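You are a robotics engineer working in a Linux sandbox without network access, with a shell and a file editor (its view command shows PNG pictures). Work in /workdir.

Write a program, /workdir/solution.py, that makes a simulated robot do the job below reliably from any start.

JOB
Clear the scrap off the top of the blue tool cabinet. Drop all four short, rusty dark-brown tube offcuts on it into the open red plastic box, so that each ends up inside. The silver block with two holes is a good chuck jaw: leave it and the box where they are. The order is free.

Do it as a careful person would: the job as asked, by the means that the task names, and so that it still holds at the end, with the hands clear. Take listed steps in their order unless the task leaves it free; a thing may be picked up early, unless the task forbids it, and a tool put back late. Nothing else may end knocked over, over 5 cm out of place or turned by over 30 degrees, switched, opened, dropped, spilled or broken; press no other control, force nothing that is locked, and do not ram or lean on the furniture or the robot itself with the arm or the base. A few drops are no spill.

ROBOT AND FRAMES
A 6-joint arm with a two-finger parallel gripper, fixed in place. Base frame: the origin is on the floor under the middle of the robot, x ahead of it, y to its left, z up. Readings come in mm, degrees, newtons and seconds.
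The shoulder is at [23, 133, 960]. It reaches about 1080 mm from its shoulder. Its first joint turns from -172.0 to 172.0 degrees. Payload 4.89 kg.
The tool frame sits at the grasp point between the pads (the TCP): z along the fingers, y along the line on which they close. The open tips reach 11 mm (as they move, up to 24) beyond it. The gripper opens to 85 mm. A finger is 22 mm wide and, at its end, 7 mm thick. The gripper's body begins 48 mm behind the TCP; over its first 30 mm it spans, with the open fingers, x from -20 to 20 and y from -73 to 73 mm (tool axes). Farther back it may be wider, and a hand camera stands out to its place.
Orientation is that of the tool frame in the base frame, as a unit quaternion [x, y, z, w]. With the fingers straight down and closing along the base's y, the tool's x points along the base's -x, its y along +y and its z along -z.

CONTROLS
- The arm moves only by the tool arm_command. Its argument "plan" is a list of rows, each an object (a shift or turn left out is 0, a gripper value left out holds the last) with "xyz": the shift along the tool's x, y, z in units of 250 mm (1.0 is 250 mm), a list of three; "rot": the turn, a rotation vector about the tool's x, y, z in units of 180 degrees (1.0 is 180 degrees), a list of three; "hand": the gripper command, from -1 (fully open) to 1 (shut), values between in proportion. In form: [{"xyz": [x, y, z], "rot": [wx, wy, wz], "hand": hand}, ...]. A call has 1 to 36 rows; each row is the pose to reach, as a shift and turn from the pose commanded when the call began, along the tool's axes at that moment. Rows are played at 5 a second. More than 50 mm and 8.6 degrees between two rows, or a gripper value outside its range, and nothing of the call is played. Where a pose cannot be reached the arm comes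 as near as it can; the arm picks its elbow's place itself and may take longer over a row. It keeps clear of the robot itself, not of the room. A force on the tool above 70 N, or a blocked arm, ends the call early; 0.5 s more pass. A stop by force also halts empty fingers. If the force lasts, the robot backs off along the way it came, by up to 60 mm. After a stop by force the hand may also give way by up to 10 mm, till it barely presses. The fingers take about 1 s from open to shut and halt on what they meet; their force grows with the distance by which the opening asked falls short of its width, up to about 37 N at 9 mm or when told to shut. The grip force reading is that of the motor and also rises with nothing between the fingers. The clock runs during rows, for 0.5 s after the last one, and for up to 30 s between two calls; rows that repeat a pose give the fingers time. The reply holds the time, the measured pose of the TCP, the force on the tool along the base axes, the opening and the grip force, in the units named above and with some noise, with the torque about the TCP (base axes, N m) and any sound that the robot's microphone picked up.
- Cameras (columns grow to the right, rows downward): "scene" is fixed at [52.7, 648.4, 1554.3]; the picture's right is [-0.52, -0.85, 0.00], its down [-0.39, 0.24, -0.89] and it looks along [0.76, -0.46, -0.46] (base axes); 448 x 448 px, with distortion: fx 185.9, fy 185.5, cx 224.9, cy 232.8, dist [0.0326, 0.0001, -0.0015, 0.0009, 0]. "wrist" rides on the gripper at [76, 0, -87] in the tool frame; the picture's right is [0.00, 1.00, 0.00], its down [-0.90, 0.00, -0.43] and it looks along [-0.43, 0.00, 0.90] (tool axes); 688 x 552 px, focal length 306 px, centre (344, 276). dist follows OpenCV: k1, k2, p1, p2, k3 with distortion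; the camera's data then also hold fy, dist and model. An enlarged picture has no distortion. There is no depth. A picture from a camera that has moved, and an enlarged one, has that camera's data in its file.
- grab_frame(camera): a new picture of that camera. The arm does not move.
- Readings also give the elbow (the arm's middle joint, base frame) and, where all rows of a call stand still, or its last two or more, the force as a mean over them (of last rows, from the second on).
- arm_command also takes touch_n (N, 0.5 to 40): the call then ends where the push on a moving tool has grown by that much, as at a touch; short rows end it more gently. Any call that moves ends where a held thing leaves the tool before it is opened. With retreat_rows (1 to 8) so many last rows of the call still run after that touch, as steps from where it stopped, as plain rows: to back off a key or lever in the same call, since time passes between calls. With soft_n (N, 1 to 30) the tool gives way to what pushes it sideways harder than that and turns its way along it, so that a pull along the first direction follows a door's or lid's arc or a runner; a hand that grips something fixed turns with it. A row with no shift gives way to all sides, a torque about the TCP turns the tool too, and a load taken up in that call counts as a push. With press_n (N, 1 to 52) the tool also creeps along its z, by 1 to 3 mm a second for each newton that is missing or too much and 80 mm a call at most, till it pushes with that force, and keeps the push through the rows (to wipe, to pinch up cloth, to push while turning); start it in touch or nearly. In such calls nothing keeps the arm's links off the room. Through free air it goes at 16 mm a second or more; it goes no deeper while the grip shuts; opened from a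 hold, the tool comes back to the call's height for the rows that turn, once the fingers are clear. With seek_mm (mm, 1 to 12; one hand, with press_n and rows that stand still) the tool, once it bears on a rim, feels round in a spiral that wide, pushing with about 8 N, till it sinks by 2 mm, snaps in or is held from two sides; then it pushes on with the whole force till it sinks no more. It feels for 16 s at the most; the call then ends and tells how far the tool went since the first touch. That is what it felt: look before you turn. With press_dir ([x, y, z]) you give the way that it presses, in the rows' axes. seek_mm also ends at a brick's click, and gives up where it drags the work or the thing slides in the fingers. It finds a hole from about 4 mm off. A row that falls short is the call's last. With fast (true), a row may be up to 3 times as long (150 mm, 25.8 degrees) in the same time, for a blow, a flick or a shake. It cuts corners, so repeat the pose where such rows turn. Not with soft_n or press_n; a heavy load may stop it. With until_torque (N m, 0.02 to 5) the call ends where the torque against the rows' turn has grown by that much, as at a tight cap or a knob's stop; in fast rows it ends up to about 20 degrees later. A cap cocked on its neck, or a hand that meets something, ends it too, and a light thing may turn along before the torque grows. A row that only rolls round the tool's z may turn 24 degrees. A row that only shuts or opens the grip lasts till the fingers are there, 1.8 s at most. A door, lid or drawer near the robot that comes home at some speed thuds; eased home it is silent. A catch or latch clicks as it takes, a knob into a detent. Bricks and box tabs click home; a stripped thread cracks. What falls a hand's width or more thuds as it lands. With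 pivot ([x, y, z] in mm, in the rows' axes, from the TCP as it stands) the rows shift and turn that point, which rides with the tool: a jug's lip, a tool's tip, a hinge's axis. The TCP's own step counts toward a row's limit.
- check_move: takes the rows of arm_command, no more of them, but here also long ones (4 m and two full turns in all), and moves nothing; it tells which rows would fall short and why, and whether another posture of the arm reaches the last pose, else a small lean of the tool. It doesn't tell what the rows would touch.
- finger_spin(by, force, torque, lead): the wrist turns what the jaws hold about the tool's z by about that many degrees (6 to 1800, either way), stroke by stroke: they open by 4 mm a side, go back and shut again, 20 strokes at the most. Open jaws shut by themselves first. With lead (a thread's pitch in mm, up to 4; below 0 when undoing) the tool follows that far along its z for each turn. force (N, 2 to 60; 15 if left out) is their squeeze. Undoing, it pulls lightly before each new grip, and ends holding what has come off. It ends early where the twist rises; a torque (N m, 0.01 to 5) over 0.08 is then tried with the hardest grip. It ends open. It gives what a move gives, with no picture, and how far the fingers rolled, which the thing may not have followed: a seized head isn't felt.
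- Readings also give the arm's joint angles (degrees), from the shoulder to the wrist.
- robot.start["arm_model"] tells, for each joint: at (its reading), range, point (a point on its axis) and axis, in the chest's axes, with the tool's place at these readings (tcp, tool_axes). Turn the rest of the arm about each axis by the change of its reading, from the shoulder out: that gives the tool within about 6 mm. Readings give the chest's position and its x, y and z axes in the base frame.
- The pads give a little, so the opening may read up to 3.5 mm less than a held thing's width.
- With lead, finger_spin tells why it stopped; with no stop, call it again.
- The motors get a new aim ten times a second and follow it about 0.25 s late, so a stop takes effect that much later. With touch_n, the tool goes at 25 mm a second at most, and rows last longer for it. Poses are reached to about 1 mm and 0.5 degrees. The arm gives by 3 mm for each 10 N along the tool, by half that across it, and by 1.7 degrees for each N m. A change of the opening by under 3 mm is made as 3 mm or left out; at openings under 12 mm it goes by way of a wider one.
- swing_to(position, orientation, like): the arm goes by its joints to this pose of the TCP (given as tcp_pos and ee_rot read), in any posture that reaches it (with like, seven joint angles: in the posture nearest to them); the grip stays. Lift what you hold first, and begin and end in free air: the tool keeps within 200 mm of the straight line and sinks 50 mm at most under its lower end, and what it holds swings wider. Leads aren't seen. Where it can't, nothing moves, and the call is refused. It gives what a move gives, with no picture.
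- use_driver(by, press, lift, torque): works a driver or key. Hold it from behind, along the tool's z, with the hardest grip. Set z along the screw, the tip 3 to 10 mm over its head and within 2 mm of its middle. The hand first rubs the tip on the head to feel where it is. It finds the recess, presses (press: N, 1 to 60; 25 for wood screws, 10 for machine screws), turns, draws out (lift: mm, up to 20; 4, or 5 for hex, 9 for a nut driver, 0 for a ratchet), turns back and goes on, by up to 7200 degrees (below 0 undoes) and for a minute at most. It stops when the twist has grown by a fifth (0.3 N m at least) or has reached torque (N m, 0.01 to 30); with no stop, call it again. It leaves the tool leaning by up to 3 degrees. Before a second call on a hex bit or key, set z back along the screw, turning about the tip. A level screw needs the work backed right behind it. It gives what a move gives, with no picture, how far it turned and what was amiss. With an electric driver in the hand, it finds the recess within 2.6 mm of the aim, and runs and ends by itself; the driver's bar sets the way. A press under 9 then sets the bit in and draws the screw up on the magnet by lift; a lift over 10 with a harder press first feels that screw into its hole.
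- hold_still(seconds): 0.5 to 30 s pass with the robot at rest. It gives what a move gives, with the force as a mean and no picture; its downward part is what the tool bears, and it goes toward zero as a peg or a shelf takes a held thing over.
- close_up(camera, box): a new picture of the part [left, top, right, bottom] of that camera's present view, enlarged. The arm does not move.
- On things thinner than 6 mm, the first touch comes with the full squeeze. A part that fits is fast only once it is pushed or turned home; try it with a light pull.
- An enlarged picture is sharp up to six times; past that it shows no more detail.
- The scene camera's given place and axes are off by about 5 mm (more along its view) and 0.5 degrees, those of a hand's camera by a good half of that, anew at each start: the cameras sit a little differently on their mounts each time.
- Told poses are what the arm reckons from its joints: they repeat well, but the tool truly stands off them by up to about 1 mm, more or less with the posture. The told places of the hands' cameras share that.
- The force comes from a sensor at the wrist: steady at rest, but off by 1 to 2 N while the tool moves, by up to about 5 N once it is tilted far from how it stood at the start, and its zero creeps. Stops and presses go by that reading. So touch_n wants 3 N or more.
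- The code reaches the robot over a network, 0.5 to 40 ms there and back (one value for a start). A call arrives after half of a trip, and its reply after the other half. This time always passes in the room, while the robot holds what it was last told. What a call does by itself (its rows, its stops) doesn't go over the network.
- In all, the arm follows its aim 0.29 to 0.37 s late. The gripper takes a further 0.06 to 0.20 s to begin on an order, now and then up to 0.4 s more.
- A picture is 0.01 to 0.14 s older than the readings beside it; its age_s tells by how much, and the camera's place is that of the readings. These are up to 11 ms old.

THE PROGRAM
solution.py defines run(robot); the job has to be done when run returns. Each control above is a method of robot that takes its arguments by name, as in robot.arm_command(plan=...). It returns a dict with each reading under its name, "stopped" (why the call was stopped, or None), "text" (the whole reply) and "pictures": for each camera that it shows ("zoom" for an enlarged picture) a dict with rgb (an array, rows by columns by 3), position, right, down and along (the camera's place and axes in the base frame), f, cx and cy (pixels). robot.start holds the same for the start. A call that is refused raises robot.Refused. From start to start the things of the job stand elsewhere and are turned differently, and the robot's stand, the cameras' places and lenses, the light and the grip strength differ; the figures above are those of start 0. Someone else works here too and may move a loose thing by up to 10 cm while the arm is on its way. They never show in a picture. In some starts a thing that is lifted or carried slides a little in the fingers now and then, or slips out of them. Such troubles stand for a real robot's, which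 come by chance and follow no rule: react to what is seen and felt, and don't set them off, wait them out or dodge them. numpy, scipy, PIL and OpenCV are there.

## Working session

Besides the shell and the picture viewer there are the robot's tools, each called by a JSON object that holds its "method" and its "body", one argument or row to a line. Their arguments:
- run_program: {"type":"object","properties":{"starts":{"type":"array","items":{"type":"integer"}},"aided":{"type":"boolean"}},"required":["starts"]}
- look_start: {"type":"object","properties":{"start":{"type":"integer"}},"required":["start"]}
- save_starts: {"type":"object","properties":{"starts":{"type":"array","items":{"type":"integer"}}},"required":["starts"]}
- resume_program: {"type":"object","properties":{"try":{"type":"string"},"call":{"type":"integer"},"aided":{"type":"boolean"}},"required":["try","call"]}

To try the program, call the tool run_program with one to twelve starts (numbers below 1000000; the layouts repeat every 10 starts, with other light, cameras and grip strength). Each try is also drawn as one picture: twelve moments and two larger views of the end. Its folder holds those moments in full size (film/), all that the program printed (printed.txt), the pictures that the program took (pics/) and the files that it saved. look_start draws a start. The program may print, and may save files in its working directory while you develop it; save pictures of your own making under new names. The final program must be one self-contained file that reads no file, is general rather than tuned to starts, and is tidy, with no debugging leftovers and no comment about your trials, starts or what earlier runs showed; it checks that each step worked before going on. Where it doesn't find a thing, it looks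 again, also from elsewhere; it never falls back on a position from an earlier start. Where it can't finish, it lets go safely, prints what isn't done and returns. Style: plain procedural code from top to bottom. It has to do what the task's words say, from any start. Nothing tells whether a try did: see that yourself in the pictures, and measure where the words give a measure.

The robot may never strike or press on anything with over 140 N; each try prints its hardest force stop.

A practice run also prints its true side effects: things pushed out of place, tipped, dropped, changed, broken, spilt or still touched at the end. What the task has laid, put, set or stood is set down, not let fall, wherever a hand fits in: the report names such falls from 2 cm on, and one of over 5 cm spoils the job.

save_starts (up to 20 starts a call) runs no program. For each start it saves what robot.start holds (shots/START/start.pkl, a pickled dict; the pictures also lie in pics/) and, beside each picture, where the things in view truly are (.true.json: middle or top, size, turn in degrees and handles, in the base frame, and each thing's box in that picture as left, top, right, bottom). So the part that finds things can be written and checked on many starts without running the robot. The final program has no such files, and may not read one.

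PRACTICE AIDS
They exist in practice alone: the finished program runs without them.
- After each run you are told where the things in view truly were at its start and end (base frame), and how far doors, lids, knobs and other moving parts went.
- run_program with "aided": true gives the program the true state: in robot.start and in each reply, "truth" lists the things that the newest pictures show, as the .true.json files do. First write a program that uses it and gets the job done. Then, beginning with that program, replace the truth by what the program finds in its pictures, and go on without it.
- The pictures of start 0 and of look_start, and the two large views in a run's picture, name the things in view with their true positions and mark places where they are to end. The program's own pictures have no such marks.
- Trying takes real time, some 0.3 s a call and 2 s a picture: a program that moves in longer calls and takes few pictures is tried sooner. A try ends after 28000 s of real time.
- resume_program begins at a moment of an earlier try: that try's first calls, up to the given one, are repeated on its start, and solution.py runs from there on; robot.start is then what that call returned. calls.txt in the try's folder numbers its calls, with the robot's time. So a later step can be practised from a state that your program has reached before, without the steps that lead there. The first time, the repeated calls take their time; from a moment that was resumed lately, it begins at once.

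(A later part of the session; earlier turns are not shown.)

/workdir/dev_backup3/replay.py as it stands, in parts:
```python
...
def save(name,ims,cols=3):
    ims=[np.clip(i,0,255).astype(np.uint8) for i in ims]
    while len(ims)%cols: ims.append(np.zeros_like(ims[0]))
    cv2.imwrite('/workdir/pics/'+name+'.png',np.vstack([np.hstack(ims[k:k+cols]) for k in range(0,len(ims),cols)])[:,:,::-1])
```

```bash
sed -n 900,1440p /workdir/solution.py
```

```text
    doubts = np.reshape([tube["centre"] for tube in job["on_top"] if tube.get("doubtful")], (-1, 3))
    places = mat, floor, around, doubts
    return np.vstack(places), np.repeat([1.0, float(job["lifted"] > 0), 0.3, 80.0], [len(spots) for spots in places])


def well_seen(job, view, spots):
    """How well a view shows each spot, from 0 to 1: steeply from above is best."""
    sight = view["position"] - spots
    steep = sight[:, 2] / np.linalg.norm(sight, axis=1)
    return in_sight(job, view, spots) * in_sight(job, view, spots + 50 * UP) * np.clip((steep - 0.65) / 0.25, 0, 1)


def next_view(job, views, yaws):
    """Go to the viewpoint that shows most of what the views so far show least, and look."""
    camera, top = job["camera"], job["cabinet"]["top"]
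    spots, worth = survey_spots(job)
    for view in views:
        worth = worth * (1 - 0.8 * well_seen(job, view, spots))
    options = []
    for eye, yaw, pitch in itertools.product(block_grid(job["cabinet"], top + 430, 70, 10), yaws, (0, 12, 24, 36)):
        pose = camera_pose(job, eye, yaw, pitch)
        if reach_margin(posture(job["arm"], pose)) > 0 and all(np.linalg.norm(eye - view["position"]) > 80 for view in views):
            view = dict(camera, position=eye, axes=pose[1] @ camera["axes"])
            effort = np.linalg.norm(pose[0] - present_pose(job)[0]) / 3000 + pitch / 300
            options.append((worth @ well_seen(job, view, spots) * (1 - effort), pose))
    poses = [pose for _, pose in sorted(options, key=lambda option: -option[0])[:40]]
    for opening, pose in itertools.product((FULL_OPENING, round(job["reading"]["grip_width"])), poses):
        if clearance(job, [pose], hand_points(opening), [], 40) >= 40 and travel(job, pose, hand_points(opening), opening):
            return [look(job)]
    return []


def first_survey(job):
    """Find the cabinet and the box, and calibrate the hand camera. Returns the views, or None."""
    position, axes = present_pose(job)
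    picture = job["reading"]["pictures"]["wrist"]
    job["camera"] = {"offset": axes.T @ (picture["position"] - position)}
    for y, pitch in ((-130, 9), (100, 9), (-300, 9), (-130, 22), (-130, 0)):
        move(job, [camera_pose(job, np.array([460.0, y, NOMINAL_TOP + 520]), 0, pitch)], FULL_OPENING)
        views = [look(job)]
        job["box"] = guess_box(views[0])
        job["cabinet"] = job["box"] and fit_cabinet(job["box"], views, NOMINAL_TOP)
        if job["cabinet"]:
            break
    else:
        return None
    job["camera"].update(axes=present_pose(job)[1].T @ views[0]["axes"], f=views[0]["f"], centre=views[0]["centre"],
                         free=~grow(~views[0]["free"], 12))
    pads = sight_pads(job, views[0])
    for yaw in (80, -80):
        views += next_view(job, views, [yaw])
    job["mount"] = calibrate(pads, [ring for view in views for ring in find_rings(job, view)])
    views = [remount(view, job["mount"]) for view in views]
    top = mat_height(job["cabinet"], views)
    job["cabinet"] = fit_cabinet(job["box"], views, top)
    job["box"] = fit_box(job, dict(job["box"], top=top + NOMINAL_BOX_HEIGHT), views, True)
    return views


def take_stock(job, views):
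    """Update the box, the jaw and the offcuts from the views of one survey."""
    if not all(box_agrees(job, view) for view in views):
        job["box"] = fit_box(job, job["box"], views[-2:], False)
    for view in views:
        if "rings" not in view:
            job["cabinet"] = widen_cabinet(job["cabinet"], view)
            job["jaw"] = find_jaw(job, view) or job["jaw"]
            view["rings"] = find_rings(job, view)
    groups = group_rings([ring for view in views for ring in view["rings"]])
    tubes = [standing_tube(job, group) for group in groups if sum(ring["trust"] for ring in group) > SURE_RING]
    tubes += find_lying(job, views, tubes)
    if len(tubes) < OFFCUTS and len(views) >= 4:
        for spot in faint_spots(job, views, tubes):
            tubes += find_lying(job, views, tubes, spot)
    job["on_top"] = [tube for tube in tubes if footprint_distance(job["box"], tube["centre"]) > 0]
    job["in_box"] = [tube for tube in tubes if footprint_distance(job["box"], tube["centre"]) <= 0]


def survey(job, views):
    """Look from more and more places until all offcuts and the jaw are accounted for."""
    for _ in range(7):
        if len(views) >= 2:
            take_stock(job, views)
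            mat_seen = np.any([in_sight(job, view, mat_spots(job)) for view in views], 0).mean() > 0.97
            sure = not any(tube.get("doubtful") for tube in job["on_top"]) if job["on_top"] else mat_seen
            if len(all_tubes(job)) >= OFFCUTS and job["jaw"] and (sure or len(views) >= 4):
                return
        views = views + next_view(job, views, (0, 45, -45, 90, -90))
    take_stock(job, views)


# ---------------------------------------------------------------- picking up

def tool_axes(yaw, tilt, roll=0.0):
    """Fingers down, then tilted about the line on which they close, rolled about the other level line, and yawed."""
    return turn("z", yaw) @ turn("x", roll) @ turn("y", -tilt) @ FINGERS_DOWN


def standing_grip(tube, yaw, tilt, roll, depth, back):
    """The grip this far below the offcut's top; drawn back, a tilted hand holds it nearer to the fingertips."""
    aside = back * np.sin(np.radians(tilt)) * turn("z", yaw)[:, 0]
    return tube_top(tube) - UP * min(depth, tube["length"] - 31) - aside, tool_axes(yaw, tilt, roll)


def standing_grips(job, tube):
    ahead = heading(tube["centre"] - job["arm"]["base"])
    for yaw, tilt, roll in itertools.product(range(-150, 151, 10), range(-48, 49, 8), (0, -6, 6, -12, 12)):
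        for (depth, shallow), back in itertools.product(((30, 0), (19, 1.5), (8, 4)), (0, 20) if abs(tilt) > 20 else (0,)):
            grip = standing_grip(tube, ahead + yaw, tilt, roll, depth, back)
            for opening, narrow in ((58, 0), (46, 1)):
                yield abs(tilt) / 10 + abs(yaw) / 90 + abs(roll) / 3 + shallow + narrow + back / 8, grip, opening


def tip_depth(job, middle, axes, openings):
    """How far past the middle of a lying offcut the shut fingertips can go and still clear what is below."""
    corners = np.array([(x, side * (opening / 2 + y), fingertip(opening) - fingertip(min(openings)))
                        for opening in openings for x in (-11, 11) for y in (0, 7) for side in (1, -1)])
    points = middle + corners @ axes.T
    lip = footprint_distance(job["cabinet"], points + 5 * axes[:, 2]) > -3
    below = np.maximum(middle[2] - TUBE_RADIUS + 3, lip * (job["cabinet"]["top"] + LIP_HEIGHT + 1.5))
    return (points[:, 2] - below).min() / -axes[2, 2]


def lying_grips(job, tube):
    """Across the offcut anywhere along it, or from end to end if it is short enough."""
    ahead, length = heading(tube["centre"] - job["arm"]["base"]), tube["length"]
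    along, across = (length / 2 - 7) * tube["axis"], np.cross(UP, tube["axis"])
    kinds = [(yaw, roll, share * along, 2 * TUBE_RADIUS, opening, abs(roll) / 8 + 2 * abs(share) + narrow)
             for yaw in (0, 180) for roll in (0, -8, 8, -16, 16, -24, 24) for share in (0, -0.5, 0.5, -1, 1)
             for opening, narrow in ((54, 0), (43, 1))]
    if length < FULL_OPENING - 7 and abs(tube["axis"][2]) < 0.15:
        kinds += [(yaw, 0, aside * across, length, min(round(length) + 22, FULL_OPENING), 2.5 + abs(aside) / 4)
                  for yaw in (90, -90) for aside in (0, -6, 6)]
    for (yaw, roll, offset, width, opening, cost), tilt in itertools.product(kinds, range(-48, 49, 8)):
        yaw += heading(tube["axis"])
        axes, middle = tool_axes(yaw, tilt, roll), tube["centre"] + offset
        depth = tip_depth(job, middle, axes, (width, opening))
        if depth > 1.5:
            cost += abs(tilt) / 10 + abs((yaw - ahead + 180) % 360 - 180) / 90 + max(0, 7 - depth) ** 2 / 8
            yield cost, (middle + (depth - fingertip(width)) * axes[:, 2], axes), opening


def grip_options(job, tube):
    """Ways to grip an offcut as (cost, pose, opening), cheapest first; those like a failed one cost more."""
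    failed = [axes for centre, axes in job["failed"] if np.linalg.norm(centre - tube["centre"]) < 12]
    grips = standing_grips(job, tube) if stands(tube) else lying_grips(job, tube)
    return sorted([(cost + sum(2 + 4 * (np.sum(axes * pose[1]) > 2.9) for axes in failed), pose, opening)
                   for cost, pose, opening in grips], key=lambda option: option[0])


def way_out(job, tube, grip, first, second, lean):
    """From the grip to just above the offcut, then leaning over on to where it hangs higher than the box."""
    position, axes = grip
    heights = tube_points(tube)[:, 2]
    rise = heights.max() + 34 - position[2]
    climb = job["box"]["top"] + SLIDE_ROOM - heights.min() - rise
    above = position + rise * first
    return [grip, (above, axes), (above + climb * second, Rotation.from_rotvec(lean, degrees=True).as_matrix() @ axes)]


def usual_ways(job, tube, grip):
    """Ways out: away from a close neighbour, towards the cabinet's middle, straight up, or back to the robot."""
    position, axes = grip
    points, others, cabinet = tube_points(tube), other_tubes(job, tube), job["cabinet"]
    inner = in_block_frame(cabinet, position).clip(110 - cabinet["half"], cabinet["half"] - 110)
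    inward = from_block_frame(cabinet, inner, position[2]) - position
    homeward = np.append(unit(job["arm"]["base"][:2] - position[:2]), 0)
    backward = axes[:, 2] / axes[2, 2]
    options = [(UP, UP + inward / 180, 0), (UP, UP + inward / 450, 0), (UP, UP, 0), (UP, backward, 0),
               (UP, UP + 0.6 * homeward, 0), (backward, backward, 0), (UP, UP, 12), (UP, UP + 0.15 * homeward, 22)]
    if room_distance(job, points, others).min() < GOOD_GAP:
        away = max(circle(UP, 16), key=lambda side: room_distance(job, points + 6 * side + 10 * UP, others).min())
        options.insert(0, (UP + 0.12 * away, UP + 0.15 * away, 0))
    return [way_out(job, tube, grip, first, second, lean * np.cross(UP, homeward)) for first, second, lean in options]


def way_gap(job, tube, way, opening, needed):
    """The least gap on the way in with open fingers and on the way out with the offcut."""
    others, poses = other_tubes(job, tube), poses_along(job, way, 15)
    gap = clearance(job, poses, hand_points(opening), others + [tube], needed)
    if gap > needed:
        gap = min(gap, clearance(job, poses, hand_points(2 * TUBE_RADIUS), others, needed))
    if gap > needed:
        load = (tube_points(tube) - way[0][0]) @ way[0][1]
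        passing = [room_distance(job, position + load @ axes.T, others).min() for position, axes in poses]
        gap = gap if min(passing) > passing[0] - 0.5 else min(gap, *passing)
    return gap


def plan_pick(job, tube, to_beat):
    """The grip and way out with the widest gap for their cost, if that beats the given score."""
    best = None
    for cost, grip, opening in grip_options(job, tube):
        discount = np.exp(-cost / GOOD_GAP)
        needed = max(LEAST_GAP, 1.03 * to_beat / discount)
        if needed >= GOOD_GAP:
            break
        widest = min(GOOD_GAP, clearance(job, [grip], hand_points(opening), other_tubes(job, tube), needed))
        if widest <= needed:
            continue
        for way in usual_ways(job, tube, grip):
            gap = min(widest, way_gap(job, tube, way, opening, needed))
            if gap > needed:
                needed, to_beat = gap + 0.3, gap * discount
                best = {"score": to_beat, "tube": tube, "opening": opening, "way": way}
            if needed >= widest:
                break
    return best


def any_grip(job, tube, yaw, tilt, roll, place, back):
    """The grip with these angles, at a place from -1 to 1 along the offcut; None if the tips stay too high."""
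    if stands(tube):
        return standing_grip(tube, yaw, tilt, 0.6 * roll, 19 + 11 * place, back)
    square = 180 * round(yaw / 180)
    axes = tool_axes(heading(tube["axis"]) + square + (yaw - square) / 9, tilt, roll)
    middle = tube["centre"] + place * (tube["length"] / 2 - 7) * tube["axis"]
    depth = tip_depth(job, middle, axes, (2 * TUBE_RADIUS, NARROW_OPENING))
    return (middle + (depth - fingertip(2 * TUBE_RADIUS)) * axes[:, 2], axes) if depth > 1.5 else None


def maximise(job, gap, bounds):
    """The widest gap within the bounds and the values that give it; after a failed attempt it searches anew."""
    found = differential_evolution(lambda values: -gap(values), bounds, popsize=5, maxiter=26, tol=0.02,
                                   seed=len(job["failed"]), polish=False)
    return -found.fun, found.x.tolist()


def search_pick(job, tube, to_beat):
    """For a spot too tight for the usual grips: search freely for a grip that fits, then for its way out."""
    def way(low, high):
        grip = any_grip(job, tube, *low[:5])
        first = grip and UP + low[5] * (grip[1][:, 2] / grip[1][2, 2] - UP)
        return grip and way_out(job, tube, grip, first, UP + [*high[:2], 0], high[2:])

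    def low_gap(values):
        poses = way(values, np.zeros(5))
        if poses is None:
            return -1000.0
        return clearance(job, poses_along(job, poses[:2], 30), hand_points(NARROW_OPENING), all_tubes(job), -10)

    needed = max(LEAST_GAP, 2 * to_beat)
    sectors = [[(yaw, yaw + 45), (-60, 60), (-26, 26), (-1, 1), (0, 20), (0, 1)] for yaw in range(-180, 180, 45)]
    for gap, low in sorted([maximise(job, low_gap, bounds) for bounds in sectors], reverse=True)[:3]:
        if gap > needed:
            gap, high = maximise(job, lambda values: way_gap(job, tube, way(low, values), NARROW_OPENING, 0),
                                 [(-1.5, 1.5)] * 2 + [(-30, 30)] * 3)
            if gap > needed:
                return {"score": gap / 2, "tube": tube, "opening": NARROW_OPENING, "way": way(low, high)}
    return None


def choose_pick(job):
    """The plan for the offcut that is easiest to get at."""
    best, score = None, 0.0
    for planner, tube in itertools.product((plan_pick, search_pick), job["on_top"]):
        if planner is plan_pick or score < POOR_SCORE:
            best = planner(job, tube, score) or best
            score = best["score"] if best else 0.0
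    return best


def fall_risk(job, tube, start, end):
    """How readily an offcut that slipped on these stretches would bounce off the cabinet: high up, at an edge, over steel."""
    points = np.linspace(start, end, 8)
    below = points * [1, 1, 0] + (job["cabinet"]["top"] + TUBE_RADIUS) * UP
    steel = [tube_distance(other, below) for other in other_tubes(job, tube)]
    if job["jaw"]:
        steel.append(footprint_distance(job["jaw"], below))
    edge = footprint_distance(job["cabinet"], below).clip(None, 0)
    danger = np.exp(-(edge / 110) ** 2) + sum(0.5 * np.exp(-(distance.clip(0) / 40) ** 2) for distance in steel)
    return (danger * (points[..., 2] - tube["centre"][2]) ** 1.5).mean(0) * np.linalg.norm(end - start, axis=-1)


def carry_way(job, plan):
    """The way out with the offcut in hand: low to the safest part of the mat and only there up, if there is room."""
    tube, box, (grip, (above, axes), (top, _)) = plan["tube"], job["box"], plan["way"]
    corners = np.vstack([mat_spots(job) * [1, 1, 0] + (above[2] + climb) * UP for climb in (15, 45, 75)] + [top])
    tops = corners * [1, 1, 0] + top[2] * UP
    rims = from_block_frame(box, in_block_frame(box, tops).clip(-box["half"], box["half"]), top[2])
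    risks = sum(fall_risk(job, tube, start, end) for start, end in ((above, corners), (corners, tops), (tops, rims)))
    sagging = (np.vstack([tube_points(tube), tube_points(tube) - SAG * UP]) - grip[0]) @ axes
    shape = np.vstack([hand_points(plan["opening"]), hand_points(2 * TUBE_RADIUS), sagging])
    for k in np.argsort(risks)[:np.sum(risks < 0.9 * risks[-1])]:
        way = [(position, axes) for position in (above, corners[k], tops[k])]
        if clearance(job, poses_along(job, way), shape, other_tubes(job, tube), GOOD_GAP) >= GOOD_GAP:
            return [grip] + way
    return plan["way"]


def find_again(job, view, tube, close):
    """The offcut as this view shows it; None if it is not at its place, itself if that is hidden."""
    if stands(tube):
        for ring in view["rings"]:
            if np.linalg.norm((tube_top(tube) - ring["point"]) * [1, 1, 0.6]) < 12:
                return standing_tube(job, [ring] if close else tube["rings"] + [ring])
        return None if close or in_sight(job, view, tube_top(tube) + 20 * circle(UP, 8)).all() else tube
    sightings = [rust_patch(job, view, other_tubes(job, tube), tube["centre"])]
    if not len(shares_of(tube, sightings, "rust")):
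        return tube
    seen = fit_lying(tube, sightings)
    near = np.linalg.norm(seen["centre"] - tube["centre"]) < 12 and abs(seen["axis"] @ tube["axis"]) > 0.96
    return seen if near and shares_of(seen, sightings, "rust").sum() > 0.55 else None


def recheck(job, plan, close):
    """Look again on the way in and correct the aim. False if things are no longer as planned."""
    view, tube = look(job), plan["tube"]
    view["rings"], jaw = find_rings(job, view), find_jaw(job, view)
    if not box_agrees(job, view) or jaw and job["jaw"] and np.linalg.norm(jaw["centre"] - job["jaw"]["centre"]) > 10:
        return False
    for ring in view["rings"]:
        known = min(np.linalg.norm((tube_top(other) - ring["point"]) * [1, 1, 0.6]) for other in all_tubes(job)) < 12
        if not known and ring["trust"] > SURE_RING and footprint_distance(job["box"], ring["point"]) > 0:
            return False
    seen = find_again(job, view, tube, close)
    if seen is None:
        return False
    centre = np.append(seen["centre"][:2], tube["centre"][2])
    spin = turn("z", 0 if stands(tube) else heading(seen["axis"]) - heading(tube["axis"]))
    plan["way"][:2] = [(centre + spin @ (position - tube["centre"]), spin @ axes) for position, axes in plan["way"][:2]]
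    tube.update(centre=centre, axis=spin @ tube["axis"], rings=seen.get("rings"))
    return True


def descend(job, plan):
    """Go down into the grip. Beside a lying offcut the fingertips feel for the mat, then ease off it."""
    (position, axes), tube = plan["way"][0], plan["tube"]
    if stands(tube):
        return move(job, plan["way"][1::-1], touch=True)
    move(job, plan["way"][1::-1] + [(position - 10 * UP, axes)], touch=True)
    reached = present_pose(job)[0]
    width = min(round(np.ptp(tube_points(tube) @ axes[:, 1])), FULL_OPENING)
    growth = hang(hand_points(width), axes) - hang(hand_points(plan["opening"]), axes)
    return reached[2] < position[2] + 3 and move(job, [(reached + (max(growth, 0) + 1) * UP, axes)])


def withdraw(job, way):
    """Rise along what is left of the way out."""
    height = present_pose(job)[0][2]
    return move(job, [pose for pose in way[1:] if pose[0][2] > height] or way[-1:], step_mm=25)


def put_back(job, plan):
    """Set a held offcut down where it was taken from, and withdraw."""
    height = present_pose(job)[0][2]
    move(job, [pose for pose in plan["way"][::-1] if pose[0][2] < height + 3] or plan["way"][:1], touch=True)
    set_grip(job, plan["opening"])
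    withdraw(job, plan["way"])


def pick(job, plan):
    """Grip the offcut and lift it to carrying height. Returns it in the tool frame, or None."""
    tube = plan["tube"]
    if not travel(job, plan["way"][2], hand_points(plan["opening"]), plan["opening"]) or not recheck(job, plan, False):
        return None
    if move(job, plan["way"][1:2], touch=True) and recheck(job, plan, True) and descend(job, plan):
        set_grip(job, 0)
        if holds_something(job):
            position, axes = present_pose(job)
            plan["way"] = carry_way(job, plan)
            job["on_top"] = [other for other in job["on_top"] if other is not tube]
            job["lifted"] += 1
            if withdraw(job, plan["way"]) and holds_something(job):
                held = make_tube(axes.T @ (tube["centre"] - position), axes.T @ tube["axis"], tube["length"])
                return dict(held, tilt=heading([-axes[2, 2], -axes[2, 0]]))
            if holds_something(job):
                put_back(job, plan)
        set_grip(job, plan["opening"])
    withdraw(job, plan["way"])
    return None


# ---------------------------------------------------------------- freeing a lying offcut that cannot be gripped

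def pushed(tube, facing, direction, stroke):
    """The offcut after a shove: its rear end follows the fingers, its front stays in line."""
    shift = stroke * direction
    aside = shift - (shift @ facing) * facing
    span = np.sqrt(max(tube["length"] ** 2 - aside @ aside, 0)) * facing - aside
    return make_tube(tube["centre"] - facing * tube["length"] / 2 + shift + span / 2, span, tube["length"])


def push_path(job, tube, facing, shift, others):
    """Poses in which the shut fingers come down behind an offcut, shove it along and rise again; or None."""
    hand, height = hand_points(0), job["box"]["top"] + 60 - job["cabinet"]["top"]
    behind = tube["centre"] + facing * (((tube_points(tube) - tube["centre"]) @ facing).min() - 22)
    near_lip = footprint_distance(job["cabinet"], np.array([behind, behind + shift])).max() > -15
    best, best_gap = None, LEAST_GAP
    for yaw, tilt, aside in itertools.product((90, -90), range(-40, 41, 8), (0, -5, 5)):
        axes = tool_axes(heading(facing) + yaw, tilt)
        start = behind + aside * np.cross(UP, facing) - (fingertip(0) - 6) * axes[:, 2]
        start[2] = job["cabinet"]["top"] + 3 + near_lip * LIP_HEIGHT + hang(hand, axes)
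        end = start + 10 * facing + shift
        path = [(position, axes) for position in (start + height * UP, start, end - shift, end, end - 8 * facing + height * UP)]
        gap = clearance(job, poses_along(job, path, 30), hand, others, best_gap) - abs(aside) / 5
        if gap > best_gap:
            best, best_gap = path, gap
    return best


def plan_push(job, score):
    """The shove that brings an offcut to where it has the best grip, if that is well above this score."""
    best, score = None, 2 * score
    for stroke, tube in itertools.product((40, 80, 120, 180, 250), [tube for tube in job["on_top"] if not stands(tube)]):
        others = other_tubes(job, tube)
        allowed = min(room_distance(job, tube_points(tube), others).min() - 3, GOOD_GAP)
        for side, slant in itertools.product((0, 180), (22, -22, 11, -11, 0)):
            facing, direction = [turn("z", heading(tube["axis"]) + side + angle)[:, 0] for angle in (0, slant)]
            stages = [pushed(tube, facing, direction, step) for step in range(10, stroke + 1, 10)]
            swept = np.vstack([tube_points(stage) for stage in stages])
            if (abs(stages[-1]["axis"] @ tube["axis"]) < 0.8 or room_distance(job, swept, others).min() < allowed
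                    or footprint_distance(job["cabinet"], swept).max() > 2):
                continue
            grip = plan_pick(dict(job, on_top=others), stages[-1], score)
            path = grip and push_path(job, tube, facing, stroke * direction, others)
            if path:
                best, score = path, 1.2 * grip["score"]
        if score > 2 * POOR_SCORE:
            break
    return best


def push(job, path):
    if travel(job, path[0], hand_points(FULL_OPENING), 0):
        move(job, path[1:-1], touch=True)
        position, axes = present_pose(job)
        move(job, [(position + path[-1][0] - path[-2][0], axes)], step_mm=25)


# ---------------------------------------------------------------- putting into the box

def plan_drop(job, held, opening):
    """Where to let go: waypoints to above a free spot of the box, and the pose on its floor."""
    start = present_pose(job)
    floor, rim = job["cabinet"]["top"] + BOX_FLOOR, job["box"]["top"]
    shape = np.vstack([hand_points(opening), tube_points(held)])
    options = []
    for spin, lean in itertools.product(range(-180, 180, 30), (0, -15, 15, -30, 30)):
        axes = tool_axes(heading(start[1][:, 1]) - 90 + spin, held["tilt"] + lean)
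        for spot in block_grid(job["box"], floor + hang(shape, axes), 25, 55):
            cost = abs(spin) / 30 + abs(lean) / 2 + np.linalg.norm((spot - start[0])[:2]) / 60
            options.append((cost, spot, axes))
    best, score = None, -np.inf
    for cost, spot, axes in sorted(options, key=lambda option: option[0]):
        needed = max(LEAST_GAP, score + cost + 0.5)
        if needed >= 24:
            break
        low, high = (spot, axes), (spot + UP * (rim + SLIDE_ROOM - floor), axes)
        if reach_margin(posture(job["arm"], high)) < 0:
            continue
        gap = min(24, clearance(job, poses_along(job, [low, high], 35), shape, job["in_box"], needed))
        waypoints = gap > needed and route(job, start, high, shape)
        if waypoints:
            best, score = (waypoints, low), gap - cost
    return best


def deliver(job, held):
    """Carry the offcut over the box, lower it till it touches the floor, let go and withdraw."""
    opening = min(round(job["reading"]["grip_width"]) + 19, FULL_OPENING)
    for _ in range(4):
        drop = holds_something(job) and plan_drop(job, held, opening)
        if not drop:
            return
        waypoints, (spot, axes) = drop
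        if not move(job, waypoints, step_mm=35) or not holds_something(job):
            continue
        view = look(job, held)
        if not box_agrees(job, view):
            job["box"] = fit_box(job, job["box"], [view], False)
            continue
        move(job, [(spot - 10 * UP, axes)], touch=True)
        if holds_something(job) and present_pose(job)[0][2] > spot[2] + SLIDE_ROOM:
            job["in_box"].append(make_tube(spot, UP, TUBE_LENGTHS[1]))
        else:
            set_grip(job, opening)
        move(job, waypoints[-1:], step_mm=30)


# ---------------------------------------------------------------- the job

def move_one(job):
    """Make one attempt to get an offcut into the box, or at least to free one. False if there is no way."""
    plan = choose_pick(job)
    score = plan["score"] if plan else 0.0
    path = score < POOR_SCORE and job["pushes"] < MOST_PUSHES and plan_push(job, score)
    if path:
        job["pushes"] += 1
        push(job, path)
        return True
    if plan is None:
        return False
    held = pick(job, plan)
    if held is None:
        job["failed"].append((plan["tube"]["centre"], plan["way"][0][1]))
        return True
    deliver(job, held)
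    if holds_something(job):
        travel(job, plan["way"][-1], np.vstack([hand_points(2 * TUBE_RADIUS), tube_points(held)]))
        put_back(job, plan)
    return True


def clear_cabinet(job):
    views, idle = first_survey(job), 0
    if views is None:
        return
    survey(job, views)
    for _ in range(MOST_ATTEMPTS):
        if idle == 3 or not job["on_top"] and len(job["in_box"]) >= OFFCUTS:
            return
        idle = 0 if move_one(job) else idle + 1
        survey(job, [])


def let_go(job):
    """After a refused call: set down whatever is in the hand and rise clear of the cabinet."""
    position, axes = present_pose(job)
    if holds_something(job):
        move(job, [(position + (job["cabinet"]["top"] - position[2]) * UP, axes)], touch=True)
        set_grip(job, min(job["reading"]["grip_width"] + 19, FULL_OPENING))
    move(job, [(position + max(0, NOMINAL_TOP + 300 - position[2]) * UP, axes)], touch=True)


def run(robot):
    job = {"robot": robot, "reading": robot.start, "arm": arm_geometry(robot.start), "mount": np.zeros(6),
           "cabinet": None, "box": None, "jaw": None, "on_top": [], "in_box": [],
           "lifted": 0, "pushes": 0, "failed": []}
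    try:
        clear_cabinet(job)
    except robot.Refused as refusal:
        print(f"The robot refused a call: {refusal}")
        with contextlib.suppress(robot.Refused):
            let_go(job)
    if not job["cabinet"]:
        print("Not done: the cabinet with the red box was not found; no offcut was moved.")
    elif job["on_top"] or len(job["in_box"]) < OFFCUTS:
        print(f"Not done: {len(job['in_box'])} of {OFFCUTS} offcuts seen in the box, {len(job['on_top'])} on the cabinet.")
    else:
        print(f"Done: all {OFFCUTS} offcuts are in the box.")
```

{"method": "run_program", "body": {
  "starts": [3000,3001,3002,3003,3004,3005,3006,3007,3008,3009]
}}

```text
start 3000: the program ran to its end; ended at 219 s after 74 calls; force stops 0; side effects: none; picture: runs/030_start3000/film.png
truly, at the start (base frame, mm): rusty offcut middle [743.0, 9.0, 985.0], turned 22.0 degrees; scrap box middle [760.0, -246.0, 1045.0], turned 0.0 degrees; rusty offcut middle [576.0, 48.0, 989.0], turned -63.0 degrees; rusty offcut middle [657.0, 165.0, 1005.0], turned -90.0 degrees; rusty offcut middle [611.0, 167.0, 997.0], turned -4.0 degrees
truly, at the end (base frame, mm): rusty offcut middle [825.0, -154.0, 989.0], turned 83.0 degrees; scrap box middle [760.0, -246.0, 1045.0], turned 0.0 degrees; rusty offcut middle [747.0, -154.0, 993.0], turned -63.0 degrees; rusty offcut middle [721.0, -206.0, 1009.0], turned -30.0 degrees; rusty offcut middle [721.0, -284.0, 1001.0], turned 25.0 degrees; soft chuck jaw middle [750.0, 74.0, 980.0], turned 0.0 degrees; top tool cabinet drawer middle [661.0, -150.0, 872.0], slid to 0.0 (shut 0.0, open 375.0)
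truly, parts that move: top tool cabinet drawer slides from 0 (shut) to 375 (open) mm: 0 at the start, 0 to 0 on the way, 0 at the end; second tool cabinet drawer slides from 0 (shut) to 375 (open) mm: 0 at the start, 0 to 0 on the way, 0 at the end; third tool cabinet drawer slides from 0 (shut) to 375 (open) mm: 0 at the start, 0 to 0 on the way, 0 at the end; fourth tool cabinet drawer slides from 0 (shut) to 375 (open) mm: 0 at the start, 0 to 0 on the way, 0 at the end
Done: all 4 offcuts are in the box.

start 3001: the program ran to its end; ended at 307 s after 100 calls; force stops 0; side effects: none; picture: runs/030_start3001/film.png
truly, at the start (base frame, mm): rusty offcut middle [864.0, 208.0, 985.0], turned -98.0 degrees; scrap box middle [814.0, -230.0, 1045.0], turned 0.0 degrees; rusty offcut middle [563.0, 45.0, 989.0], turned -176.0 degrees; rusty offcut middle [939.0, 205.0, 1005.0], turned -158.0 degrees; rusty offcut middle [569.0, 128.0, 997.0], turned -8.0 degrees
truly, at the end (base frame, mm): rusty offcut middle [775.0, -191.0, 989.0], turned -39.0 degrees; scrap box middle [814.0, -230.0, 1045.0], turned 0.0 degrees; rusty offcut middle [775.0, -139.0, 993.0], turned -146.0 degrees; rusty offcut middle [832.0, -218.0, 1009.0], turned 172.0 degrees; rusty offcut middle [867.0, -136.0, 1001.0], turned -8.0 degrees
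truly, parts that move: top tool cabinet drawer slides from 0 (shut) to 375 (open) mm: 0 at the start, 0 to 0 on the way, 0 at the end; second tool cabinet drawer slides from 0 (shut) to 375 (open) mm: 0 at the start, 0 to 0 on the way, 0 at the end; third tool cabinet drawer slides from 0 (shut) to 375 (open) mm: 0 at the start, 0 to 0 on the way, 0 at the end; fourth tool cabinet drawer slides from 0 (shut) to 375 (open) mm: 0 at the start, 0 to 0 on the way, 0 at the end
Done: all 4 offcuts are in the box.

start 3002: the program ran to its end; ended at 275 s after 96 calls; force stops 0; side effects: none; picture: runs/030_start3002/film.png
truly, at the start (base frame, mm): rusty offcut middle [750.0, 137.0, 985.0], turned 172.0 degrees; scrap box middle [625.0, -280.0, 1045.0], turned 0.0 degrees; rusty offcut middle [597.0, 88.0, 989.0], turned 22.0 degrees; rusty offcut middle [834.0, -46.0, 1005.0], turned -90.0 degrees; rusty offcut middle [577.0, 159.0, 997.0], turned 73.0 degrees
truly, at the end (base frame, mm): rusty offcut middle [667.0, -188.0, 989.0], turned 172.0 degrees; scrap box middle [625.0, -280.0, 1045.0], turned 0.0 degrees; rusty offcut middle [666.0, -293.0, 993.0], turned 18.0 degrees; rusty offcut middle [611.0, -267.0, 1009.0], turned -118.0 degrees; rusty offcut middle [586.0, -189.0, 1001.0], turned 73.0 degrees; soft chuck jaw middle [615.0, 40.0, 980.0], turned 0.0 degrees; top tool cabinet drawer middle [561.0, -150.0, 872.0], slid to 0.0 (shut 0.0, open 375.0)
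truly, parts that move: top tool cabinet drawer slides from 0 (shut) to 375 (open) mm: 0 at the start, 0 to 0 on the way, 0 at the end; second tool cabinet drawer slides from 0 (shut) to 375 (open) mm: 0 at the start, 0 to 0 on the way, 0 at the end; third tool cabinet drawer slides from 0 (shut) to 375 (open) mm: 0 at the start, 0 to 0 on the way, 0 at the end; fourth tool cabinet drawer slides from 0 (shut) to 375 (open) mm: 0 at the start, 0 to 0 on the way, 0 at the end
Done: all 4 offcuts are in the box.

start 3003: the program ran to its end; ended at 218 s after 74 calls; force stops 0; side effects: none; picture: runs/030_start3003/film.png
truly, at the start (base frame, mm): rusty offcut middle [719.0, 156.0, 985.0], turned 99.0 degrees; scrap box middle [760.0, -241.0, 1045.0], turned 0.0 degrees; rusty offcut middle [579.0, 103.0, 989.0], turned -89.0 degrees; rusty offcut middle [959.0, 27.0, 1005.0], turned -81.0 degrees; rusty offcut middle [634.0, 65.0, 997.0], turned -8.0 degrees
truly, at the end (base frame, mm): rusty offcut middle [719.0, -306.0, 989.0], turned 159.0 degrees; scrap box middle [760.0, -241.0, 1045.0], turned 0.0 degrees; rusty offcut middle [747.0, -252.0, 993.0], turned -87.0 degrees; rusty offcut middle [827.0, -148.0, 1009.0], turned -81.0 degrees; rusty offcut middle [747.0, -148.0, 1001.0], turned -8.0 degrees; soft chuck jaw middle [750.0, 79.0, 980.0], turned 0.0 degrees
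truly, parts that move: top tool cabinet drawer slides from 0 (shut) to 375 (open) mm: 0 at the start, 0 to 0 on the way, 0 at the end; second tool cabinet drawer slides from 0 (shut) to 375 (open) mm: 0 at the start, 0 to 0 on the way, 0 at the end; third tool cabinet drawer slides from 0 (shut) to 375 (open) mm: 0 at the start, 0 to 0 on the way, 0 at the end; fourth tool cabinet drawer slides from 0 (shut) to 375 (open) mm: 0 at the start, 0 to 0 on the way, 0 at the end
Done: all 4 offcuts are in the box.

start 3004: the program ran to its end; ended at 218 s after 74 calls; force stops 0; side effects: none; picture: runs/030_start3004/film.png
truly, at the start (base frame, mm): rusty offcut middle [753.0, -43.0, 985.0], turned -91.0 degrees; scrap box middle [632.0, -282.0, 1045.0], turned 180.0 degrees; rusty offcut middle [553.0, -51.0, 989.0], turned 175.0 degrees; rusty offcut middle [811.0, -11.0, 1005.0], turned -161.0 degrees; rusty offcut middle [509.0, 18.0, 997.0], turned -110.0 degrees; soft chuck jaw middle [586.0, 40.0, 980.0], turned 0.0 degrees
truly, at the end (base frame, mm): rusty offcut middle [591.0, -375.0, 989.0], turned 178.0 degrees; scrap box middle [632.0, -282.0, 1045.0], turned -180.0 degrees; rusty offcut middle [565.0, -245.0, 993.0], turned 145.0 degrees; rusty offcut middle [675.0, -296.0, 1009.0], turned -162.0 degrees; rusty offcut middle [648.0, -189.0, 1001.0], turned -111.0 degrees; soft chuck jaw middle [586.0, 40.0, 980.0], turned 0.0 degrees; top tool cabinet drawer middle [561.0, -150.0, 872.0], slid to 0.0 (shut 0.0, open 375.0)
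truly, parts that move: top tool cabinet drawer slides from 0 (shut) to 375 (open) mm: 0 at the start, 0 to 0 on the way, 0 at the end; second tool cabinet drawer slides from 0 (shut) to 375 (open) mm: 0 at the start, 0 to 0 on the way, 0 at the end; third tool cabinet drawer slides from 0 (shut) to 375 (open) mm: 0 at the start, 0 to 0 on the way, 0 at the end; fourth tool cabinet drawer slides from 0 (shut) to 375 (open) mm: 0 at the start, 0 to 0 on the way, 0 at the end
Done: all 4 offcuts are in the box.

start 3005: the program ran to its end; ended at 244 s after 87 calls; force stops 0; side effects: none; picture: runs/030_start3005/film.png
truly, at the start (base frame, mm): rusty offcut middle [797.0, 187.0, 985.0], turned -66.0 degrees; scrap box middle [747.0, -230.0, 1045.0], turned 0.0 degrees; rusty offcut middle [544.0, 163.0, 989.0], turned -117.0 degrees; rusty offcut middle [717.0, 143.0, 1005.0], turned -119.0 degrees; rusty offcut middle [621.0, 50.0, 997.0], turned 3.0 degrees
truly, at the end (base frame, mm): rusty offcut middle [733.0, -136.0, 989.0], turned -66.0 degrees; scrap box middle [747.0, -230.0, 1045.0], turned 0.0 degrees; rusty offcut middle [733.0, -240.0, 993.0], turned -117.0 degrees; rusty offcut middle [706.0, -293.0, 1009.0], turned -123.0 degrees; rusty offcut middle [785.0, -110.0, 1001.0], turned 102.0 degrees; soft chuck jaw middle [737.0, 90.0, 980.0], turned 0.0 degrees
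truly, parts that move: top tool cabinet drawer slides from 0 (shut) to 375 (open) mm: 0 at the start, 0 to 0 on the way, 0 at the end; second tool cabinet drawer slides from 0 (shut) to 375 (open) mm: 0 at the start, 0 to 0 on the way, 0 at the end; third tool cabinet drawer slides from 0 (shut) to 375 (open) mm: 0 at the start, 0 to 0 on the way, 0 at the end; fourth tool cabinet drawer slides from 0 (shut) to 375 (open) mm: 0 at the start, 0 to 0 on the way, 0 at the end
Done: all 4 offcuts are in the box.

start 3006: the program ran to its end; ended at 264 s after 100 calls; force stops 0; side effects: none; picture: runs/030_start3006/film.png
truly, at the start (base frame, mm): rusty offcut middle [797.0, 150.0, 985.0], turned 16.0 degrees; scrap box middle [753.0, -241.0, 1045.0], turned -180.0 degrees; rusty offcut middle [546.0, -105.0, 989.0], turned 45.0 degrees; rusty offcut middle [690.0, -4.0, 1005.0], turned -175.0 degrees; rusty offcut middle [526.0, -17.0, 997.0], turned 31.0 degrees
truly, at the end (base frame, mm): rusty offcut middle [739.0, -149.0, 989.0], turned 18.0 degrees; scrap box middle [753.0, -241.0, 1045.0], turned -180.0 degrees; rusty offcut middle [766.0, -252.0, 993.0], turned 45.0 degrees; rusty offcut middle [713.0, -306.0, 1009.0], turned -176.0 degrees; rusty offcut middle [686.0, -176.0, 1001.0], turned -52.0 degrees
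truly, parts that move: top tool cabinet drawer slides from 0 (shut) to 375 (open) mm: 0 at the start, 0 to 0 on the way, 0 at the end; second tool cabinet drawer slides from 0 (shut) to 375 (open) mm: 0 at the start, 0 to 0 on the way, 0 at the end; third tool cabinet drawer slides from 0 (shut) to 375 (open) mm: 0 at the start, 0 to 0 on the way, 0 at the end; fourth tool cabinet drawer slides from 0 (shut) to 375 (open) mm: 0 at the start, 0 to 0 on the way, 0 at the end
Done: all 4 offcuts are in the box.

start 3007: the program ran to its end; ended at 261 s after 92 calls; force stops 0; side effects: none; picture: runs/030_start3007/film.png
truly, at the start (base frame, mm): rusty offcut middle [714.0, -19.0, 985.0], turned 45.0 degrees; scrap box middle [826.0, -330.0, 1045.0], turned 0.0 degrees; rusty offcut middle [563.0, -283.0, 989.0], turned 144.0 degrees; rusty offcut middle [801.0, -66.0, 1005.0], turned -156.0 degrees; rusty offcut middle [589.0, 8.0, 997.0], turned 166.0 degrees
truly, at the end (base frame, mm): scrap box middle [826.0, -330.0, 1045.0], turned 0.0 degrees; rusty offcut middle [758.0, -237.0, 993.0], turned 21.0 degrees; rusty offcut middle [794.0, -332.0, 1009.0], turned -160.0 degrees; rusty offcut middle [846.0, -241.0, 1001.0], turned 134.0 degrees; soft chuck jaw middle [816.0, -10.0, 980.0], turned 0.0 degrees
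truly, parts that move: top tool cabinet drawer slides from 0 (shut) to 375 (open) mm: 0 at the start, 0 to 0 on the way, 0 at the end; second tool cabinet drawer slides from 0 (shut) to 375 (open) mm: 0 at the start, 0 to 0 on the way, 0 at the end; third tool cabinet drawer slides from 0 (shut) to 375 (open) mm: 0 at the start, 0 to 0 on the way, 0 at the end; fourth tool cabinet drawer slides from 0 (shut) to 375 (open) mm: 0 at the start, 0 to 0 on the way, 0 at the end
Done: all 4 offcuts are in the box.

start 3008: the program ran to its end; ended at 336 s after 119 calls; force stops 0; side effects: none; picture: runs/030_start3008/film.png
truly, at the start (base frame, mm): rusty offcut middle [780.0, -88.0, 985.0], turned -26.0 degrees; scrap box middle [705.0, -293.0, 1045.0], turned -87.0 degrees; rusty offcut middle [625.0, 74.0, 989.0], turned -156.0 degrees; rusty offcut middle [891.0, -27.0, 1005.0], turned -49.0 degrees; rusty offcut middle [626.0, -2.0, 997.0], turned -63.0 degrees
truly, at the end (base frame, mm): rusty offcut middle [695.0, -335.0, 989.0], turned -56.0 degrees; scrap box middle [705.0, -293.0, 1045.0], turned -87.0 degrees; rusty offcut middle [614.0, -284.0, 979.0], turned -155.0 degrees; rusty offcut middle [746.0, -252.0, 1009.0], turned -49.0 degrees; rusty offcut middle [664.0, -255.0, 1001.0], turned -100.0 degrees
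truly, parts that move: top tool cabinet drawer slides from 0 (shut) to 375 (open) mm: 0 at the start, 0 to 0 on the way, 0 at the end; second tool cabinet drawer slides from 0 (shut) to 375 (open) mm: 0 at the start, 0 to 0 on the way, 0 at the end; third tool cabinet drawer slides from 0 (shut) to 375 (open) mm: 0 at the start, 0 to 0 on the way, 0 at the end; fourth tool cabinet drawer slides from 0 (shut) to 375 (open) mm: 0 at the start, 0 to 0 on the way, 0 at the end
Done: all 4 offcuts are in the box.

start 3009: the program ran to its end; ended at 298 s after 96 calls; force stops 0; side effects: none; picture: runs/030_start3009/film.png
truly, at the start (base frame, mm): rusty offcut middle [885.0, -228.0, 985.0], turned -98.0 degrees; scrap box middle [650.0, -256.0, 1045.0], turned -177.0 degrees; rusty offcut middle [707.0, 6.0, 989.0], turned -58.0 degrees; rusty offcut middle [664.0, 129.0, 1005.0], turned -20.0 degrees; rusty offcut middle [549.0, 141.0, 997.0], turned 94.0 degrees
truly, at the end (base frame, mm): rusty offcut middle [699.0, -367.0, 989.0], turned -132.0 degrees; scrap box middle [650.0, -256.0, 1045.0], turned -177.0 degrees; rusty offcut middle [640.0, -242.0, 993.0], turned -60.0 degrees; rusty offcut middle [615.0, -294.0, 1009.0], turned -23.0 degrees
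truly, parts that move: top tool cabinet drawer slides from 0 (shut) to 375 (open) mm: 0 at the start, 0 to 0 on the way, 0 at the end; second tool cabinet drawer slides from 0 (shut) to 375 (open) mm: 0 at the start, 0 to 0 on the way, 0 at the end; third tool cabinet drawer slides from 0 (shut) to 375 (open) mm: 0 at the start, 0 to 0 on the way, 0 at the end; fourth tool cabinet drawer slides from 0 (shut) to 375 (open) mm: 0 at the start, 0 to 0 on the way, 0 at the end
Done: all 4 offcuts are in the box.
```

```bash
cd /workdir; ls runs/030_start3007 runs/030_start3007/film; ls runs/030_start3007/pics | tail -8; ls runs/030_start3009/pics | tail -8; cat dev/audit.py
```

```text
runs/030_start3007:
calls.txt
film
film.png
pics
printed.txt
solution.py

runs/030_start3007/film:
00_0s.png
01_19s.png
02_33s.png
03_56s.png
04_74s.png
05_88s.png
06_112s.png
07_130s.png
08_164s.png
09_202s.png
10_227s.png
11_261s.png
106_wrist.json
106_wrist.png
112_wrist.json
112_wrist.png
118_wrist.json
118_wrist.png
120_wrist.json
120_wrist.png
114_wrist.json
114_wrist.png
120_wrist.json
120_wrist.png
122_wrist.json
122_wrist.png
125_wrist.json
125_wrist.png
import sys,glob,re,pickle,numpy as np
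for d in sorted(glob.glob(f'/workdir/runs/{sys.argv[1]}_*')):
    L=open(d+'/log.txt').read().split('\n'); seq=''; n=0; last=''
    for l in L:
        if 'grab_frame' in l: n+=1
        if l.startswith('take_stock'):
            top=l.split('| in')[0].count('['); inb=l.split('| in')[1].split('|')[0].count('['); last=f'{n}v:{top}+{inb}'
        if l.startswith('choose_pick'):
            m=re.search(r'([SL])\[.*score ([\d.]+)',l); seq+=f' {last}>'+(f'{m[1]}{float(m[2]):.0f}' if m else 'None'); n=0
        if l.startswith('recheck') or l.startswith('plan_drop'): n=-1 if l.startswith('plan_drop') else 0
    F=max(np.linalg.norm(eval(m)) for m in re.findall(r'f=(\[.*?\])','\n'.join(L)))
    top=re.search(r'first_survey.*cab \[(.*)\]','\n'.join(L))[1].split()[-1]
    print(d.split('start')[-1],seq,last,f'F{F:.0f} z{top}')
```

View /workdir/runs/030_start3007/film.png

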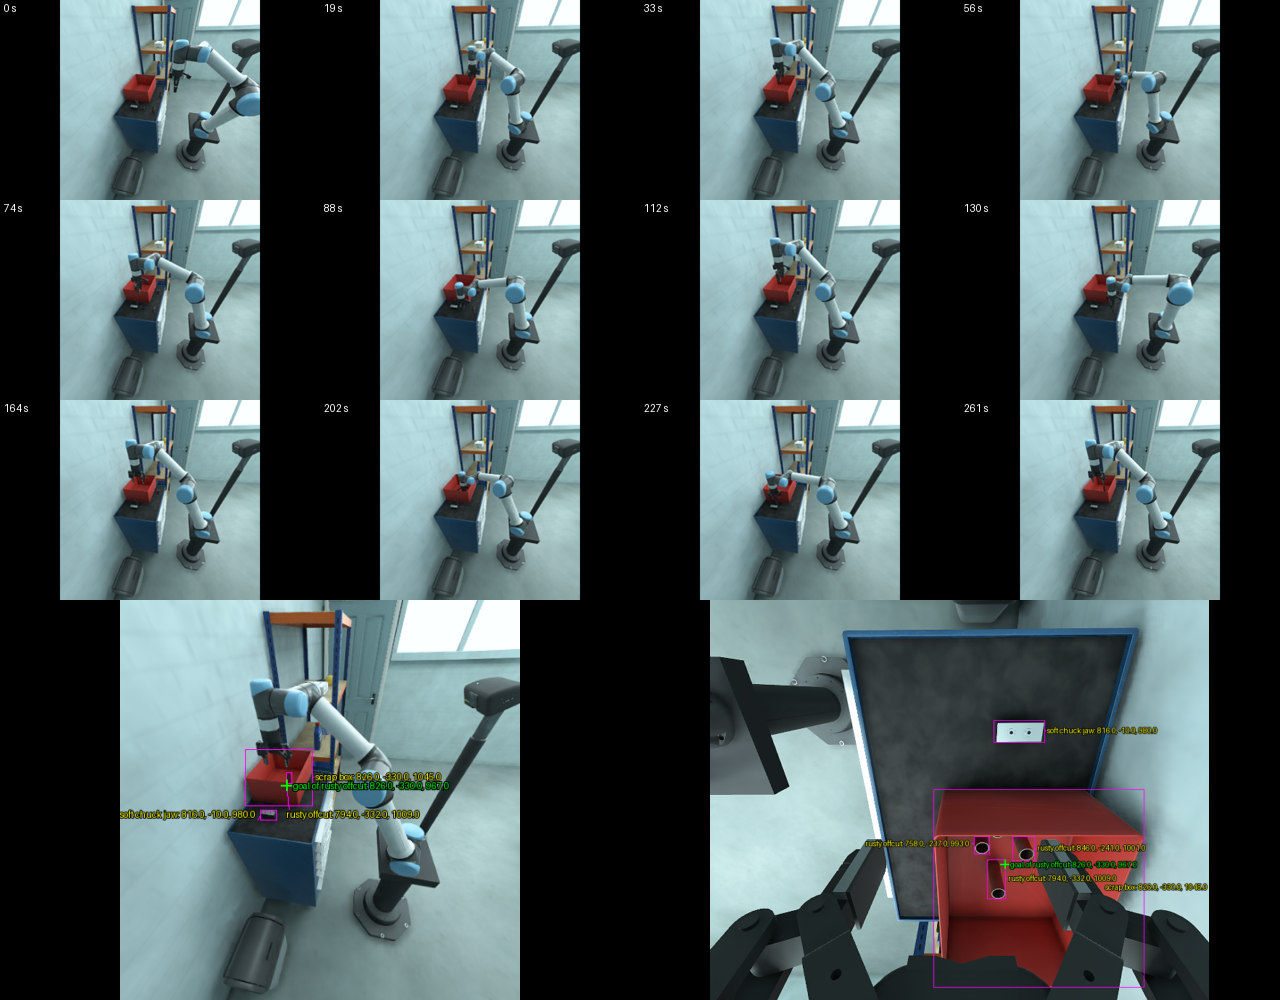

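View /workdir/runs/030_start3009/film.png

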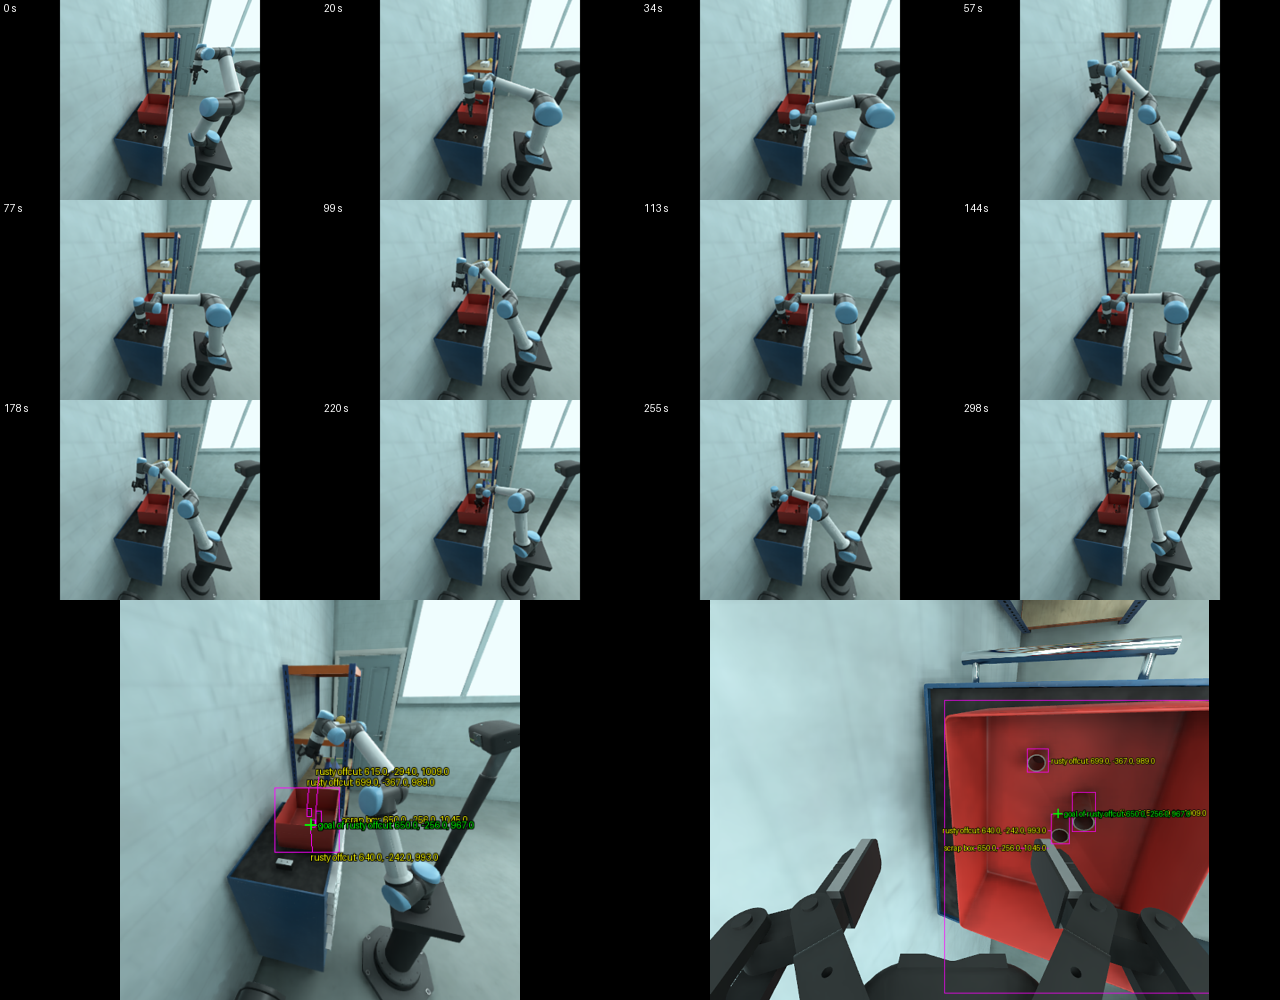

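```bash
cd /workdir; python3 -c "
from PIL import Image
fs=['runs/030_start3007/pics/118_wrist.png','runs/030_start3007/pics/120_wrist.png','runs/030_start3009/pics/122_wrist.png','runs/030_start3009/pics/125_wrist.png']
im=Image.new('RGB',(1376,1104))
for k,f in enumerate(fs): im.paste(Image.open(f),(688*(k%2),552*(k//2)))
im.save('dev/chk030.png')
"; head -30 runs/030_start3008/calls.txt | cut -c1-220
```

```text
1 2.9 s arm_command
2 3.0 s grab_frame
3 6.4 s arm_command
4 6.4 s grab_frame
5 11.8 s arm_command
6 11.9 s grab_frame
7 20.4 s arm_command
8 20.4 s grab_frame
9 28.4 s arm_command
10 28.4 s grab_frame
11 32.5 s arm_command
12 34.4 s arm_command
13 37.9 s arm_command
14 40.0 s arm_command
15 41.1 s arm_command
16 44.6 s arm_command
17 44.7 s grab_frame
18 48.4 s arm_command
19 48.4 s grab_frame
20 55.3 s arm_command
21 55.4 s grab_frame
22 63.6 s arm_command
23 63.6 s grab_frame
24 67.7 s arm_command
25 69.6 s arm_command
26 71.6 s arm_command
27 73.7 s arm_command
28 76.2 s arm_command
29 78.7 s arm_command
30 78.8 s grab_frame
```

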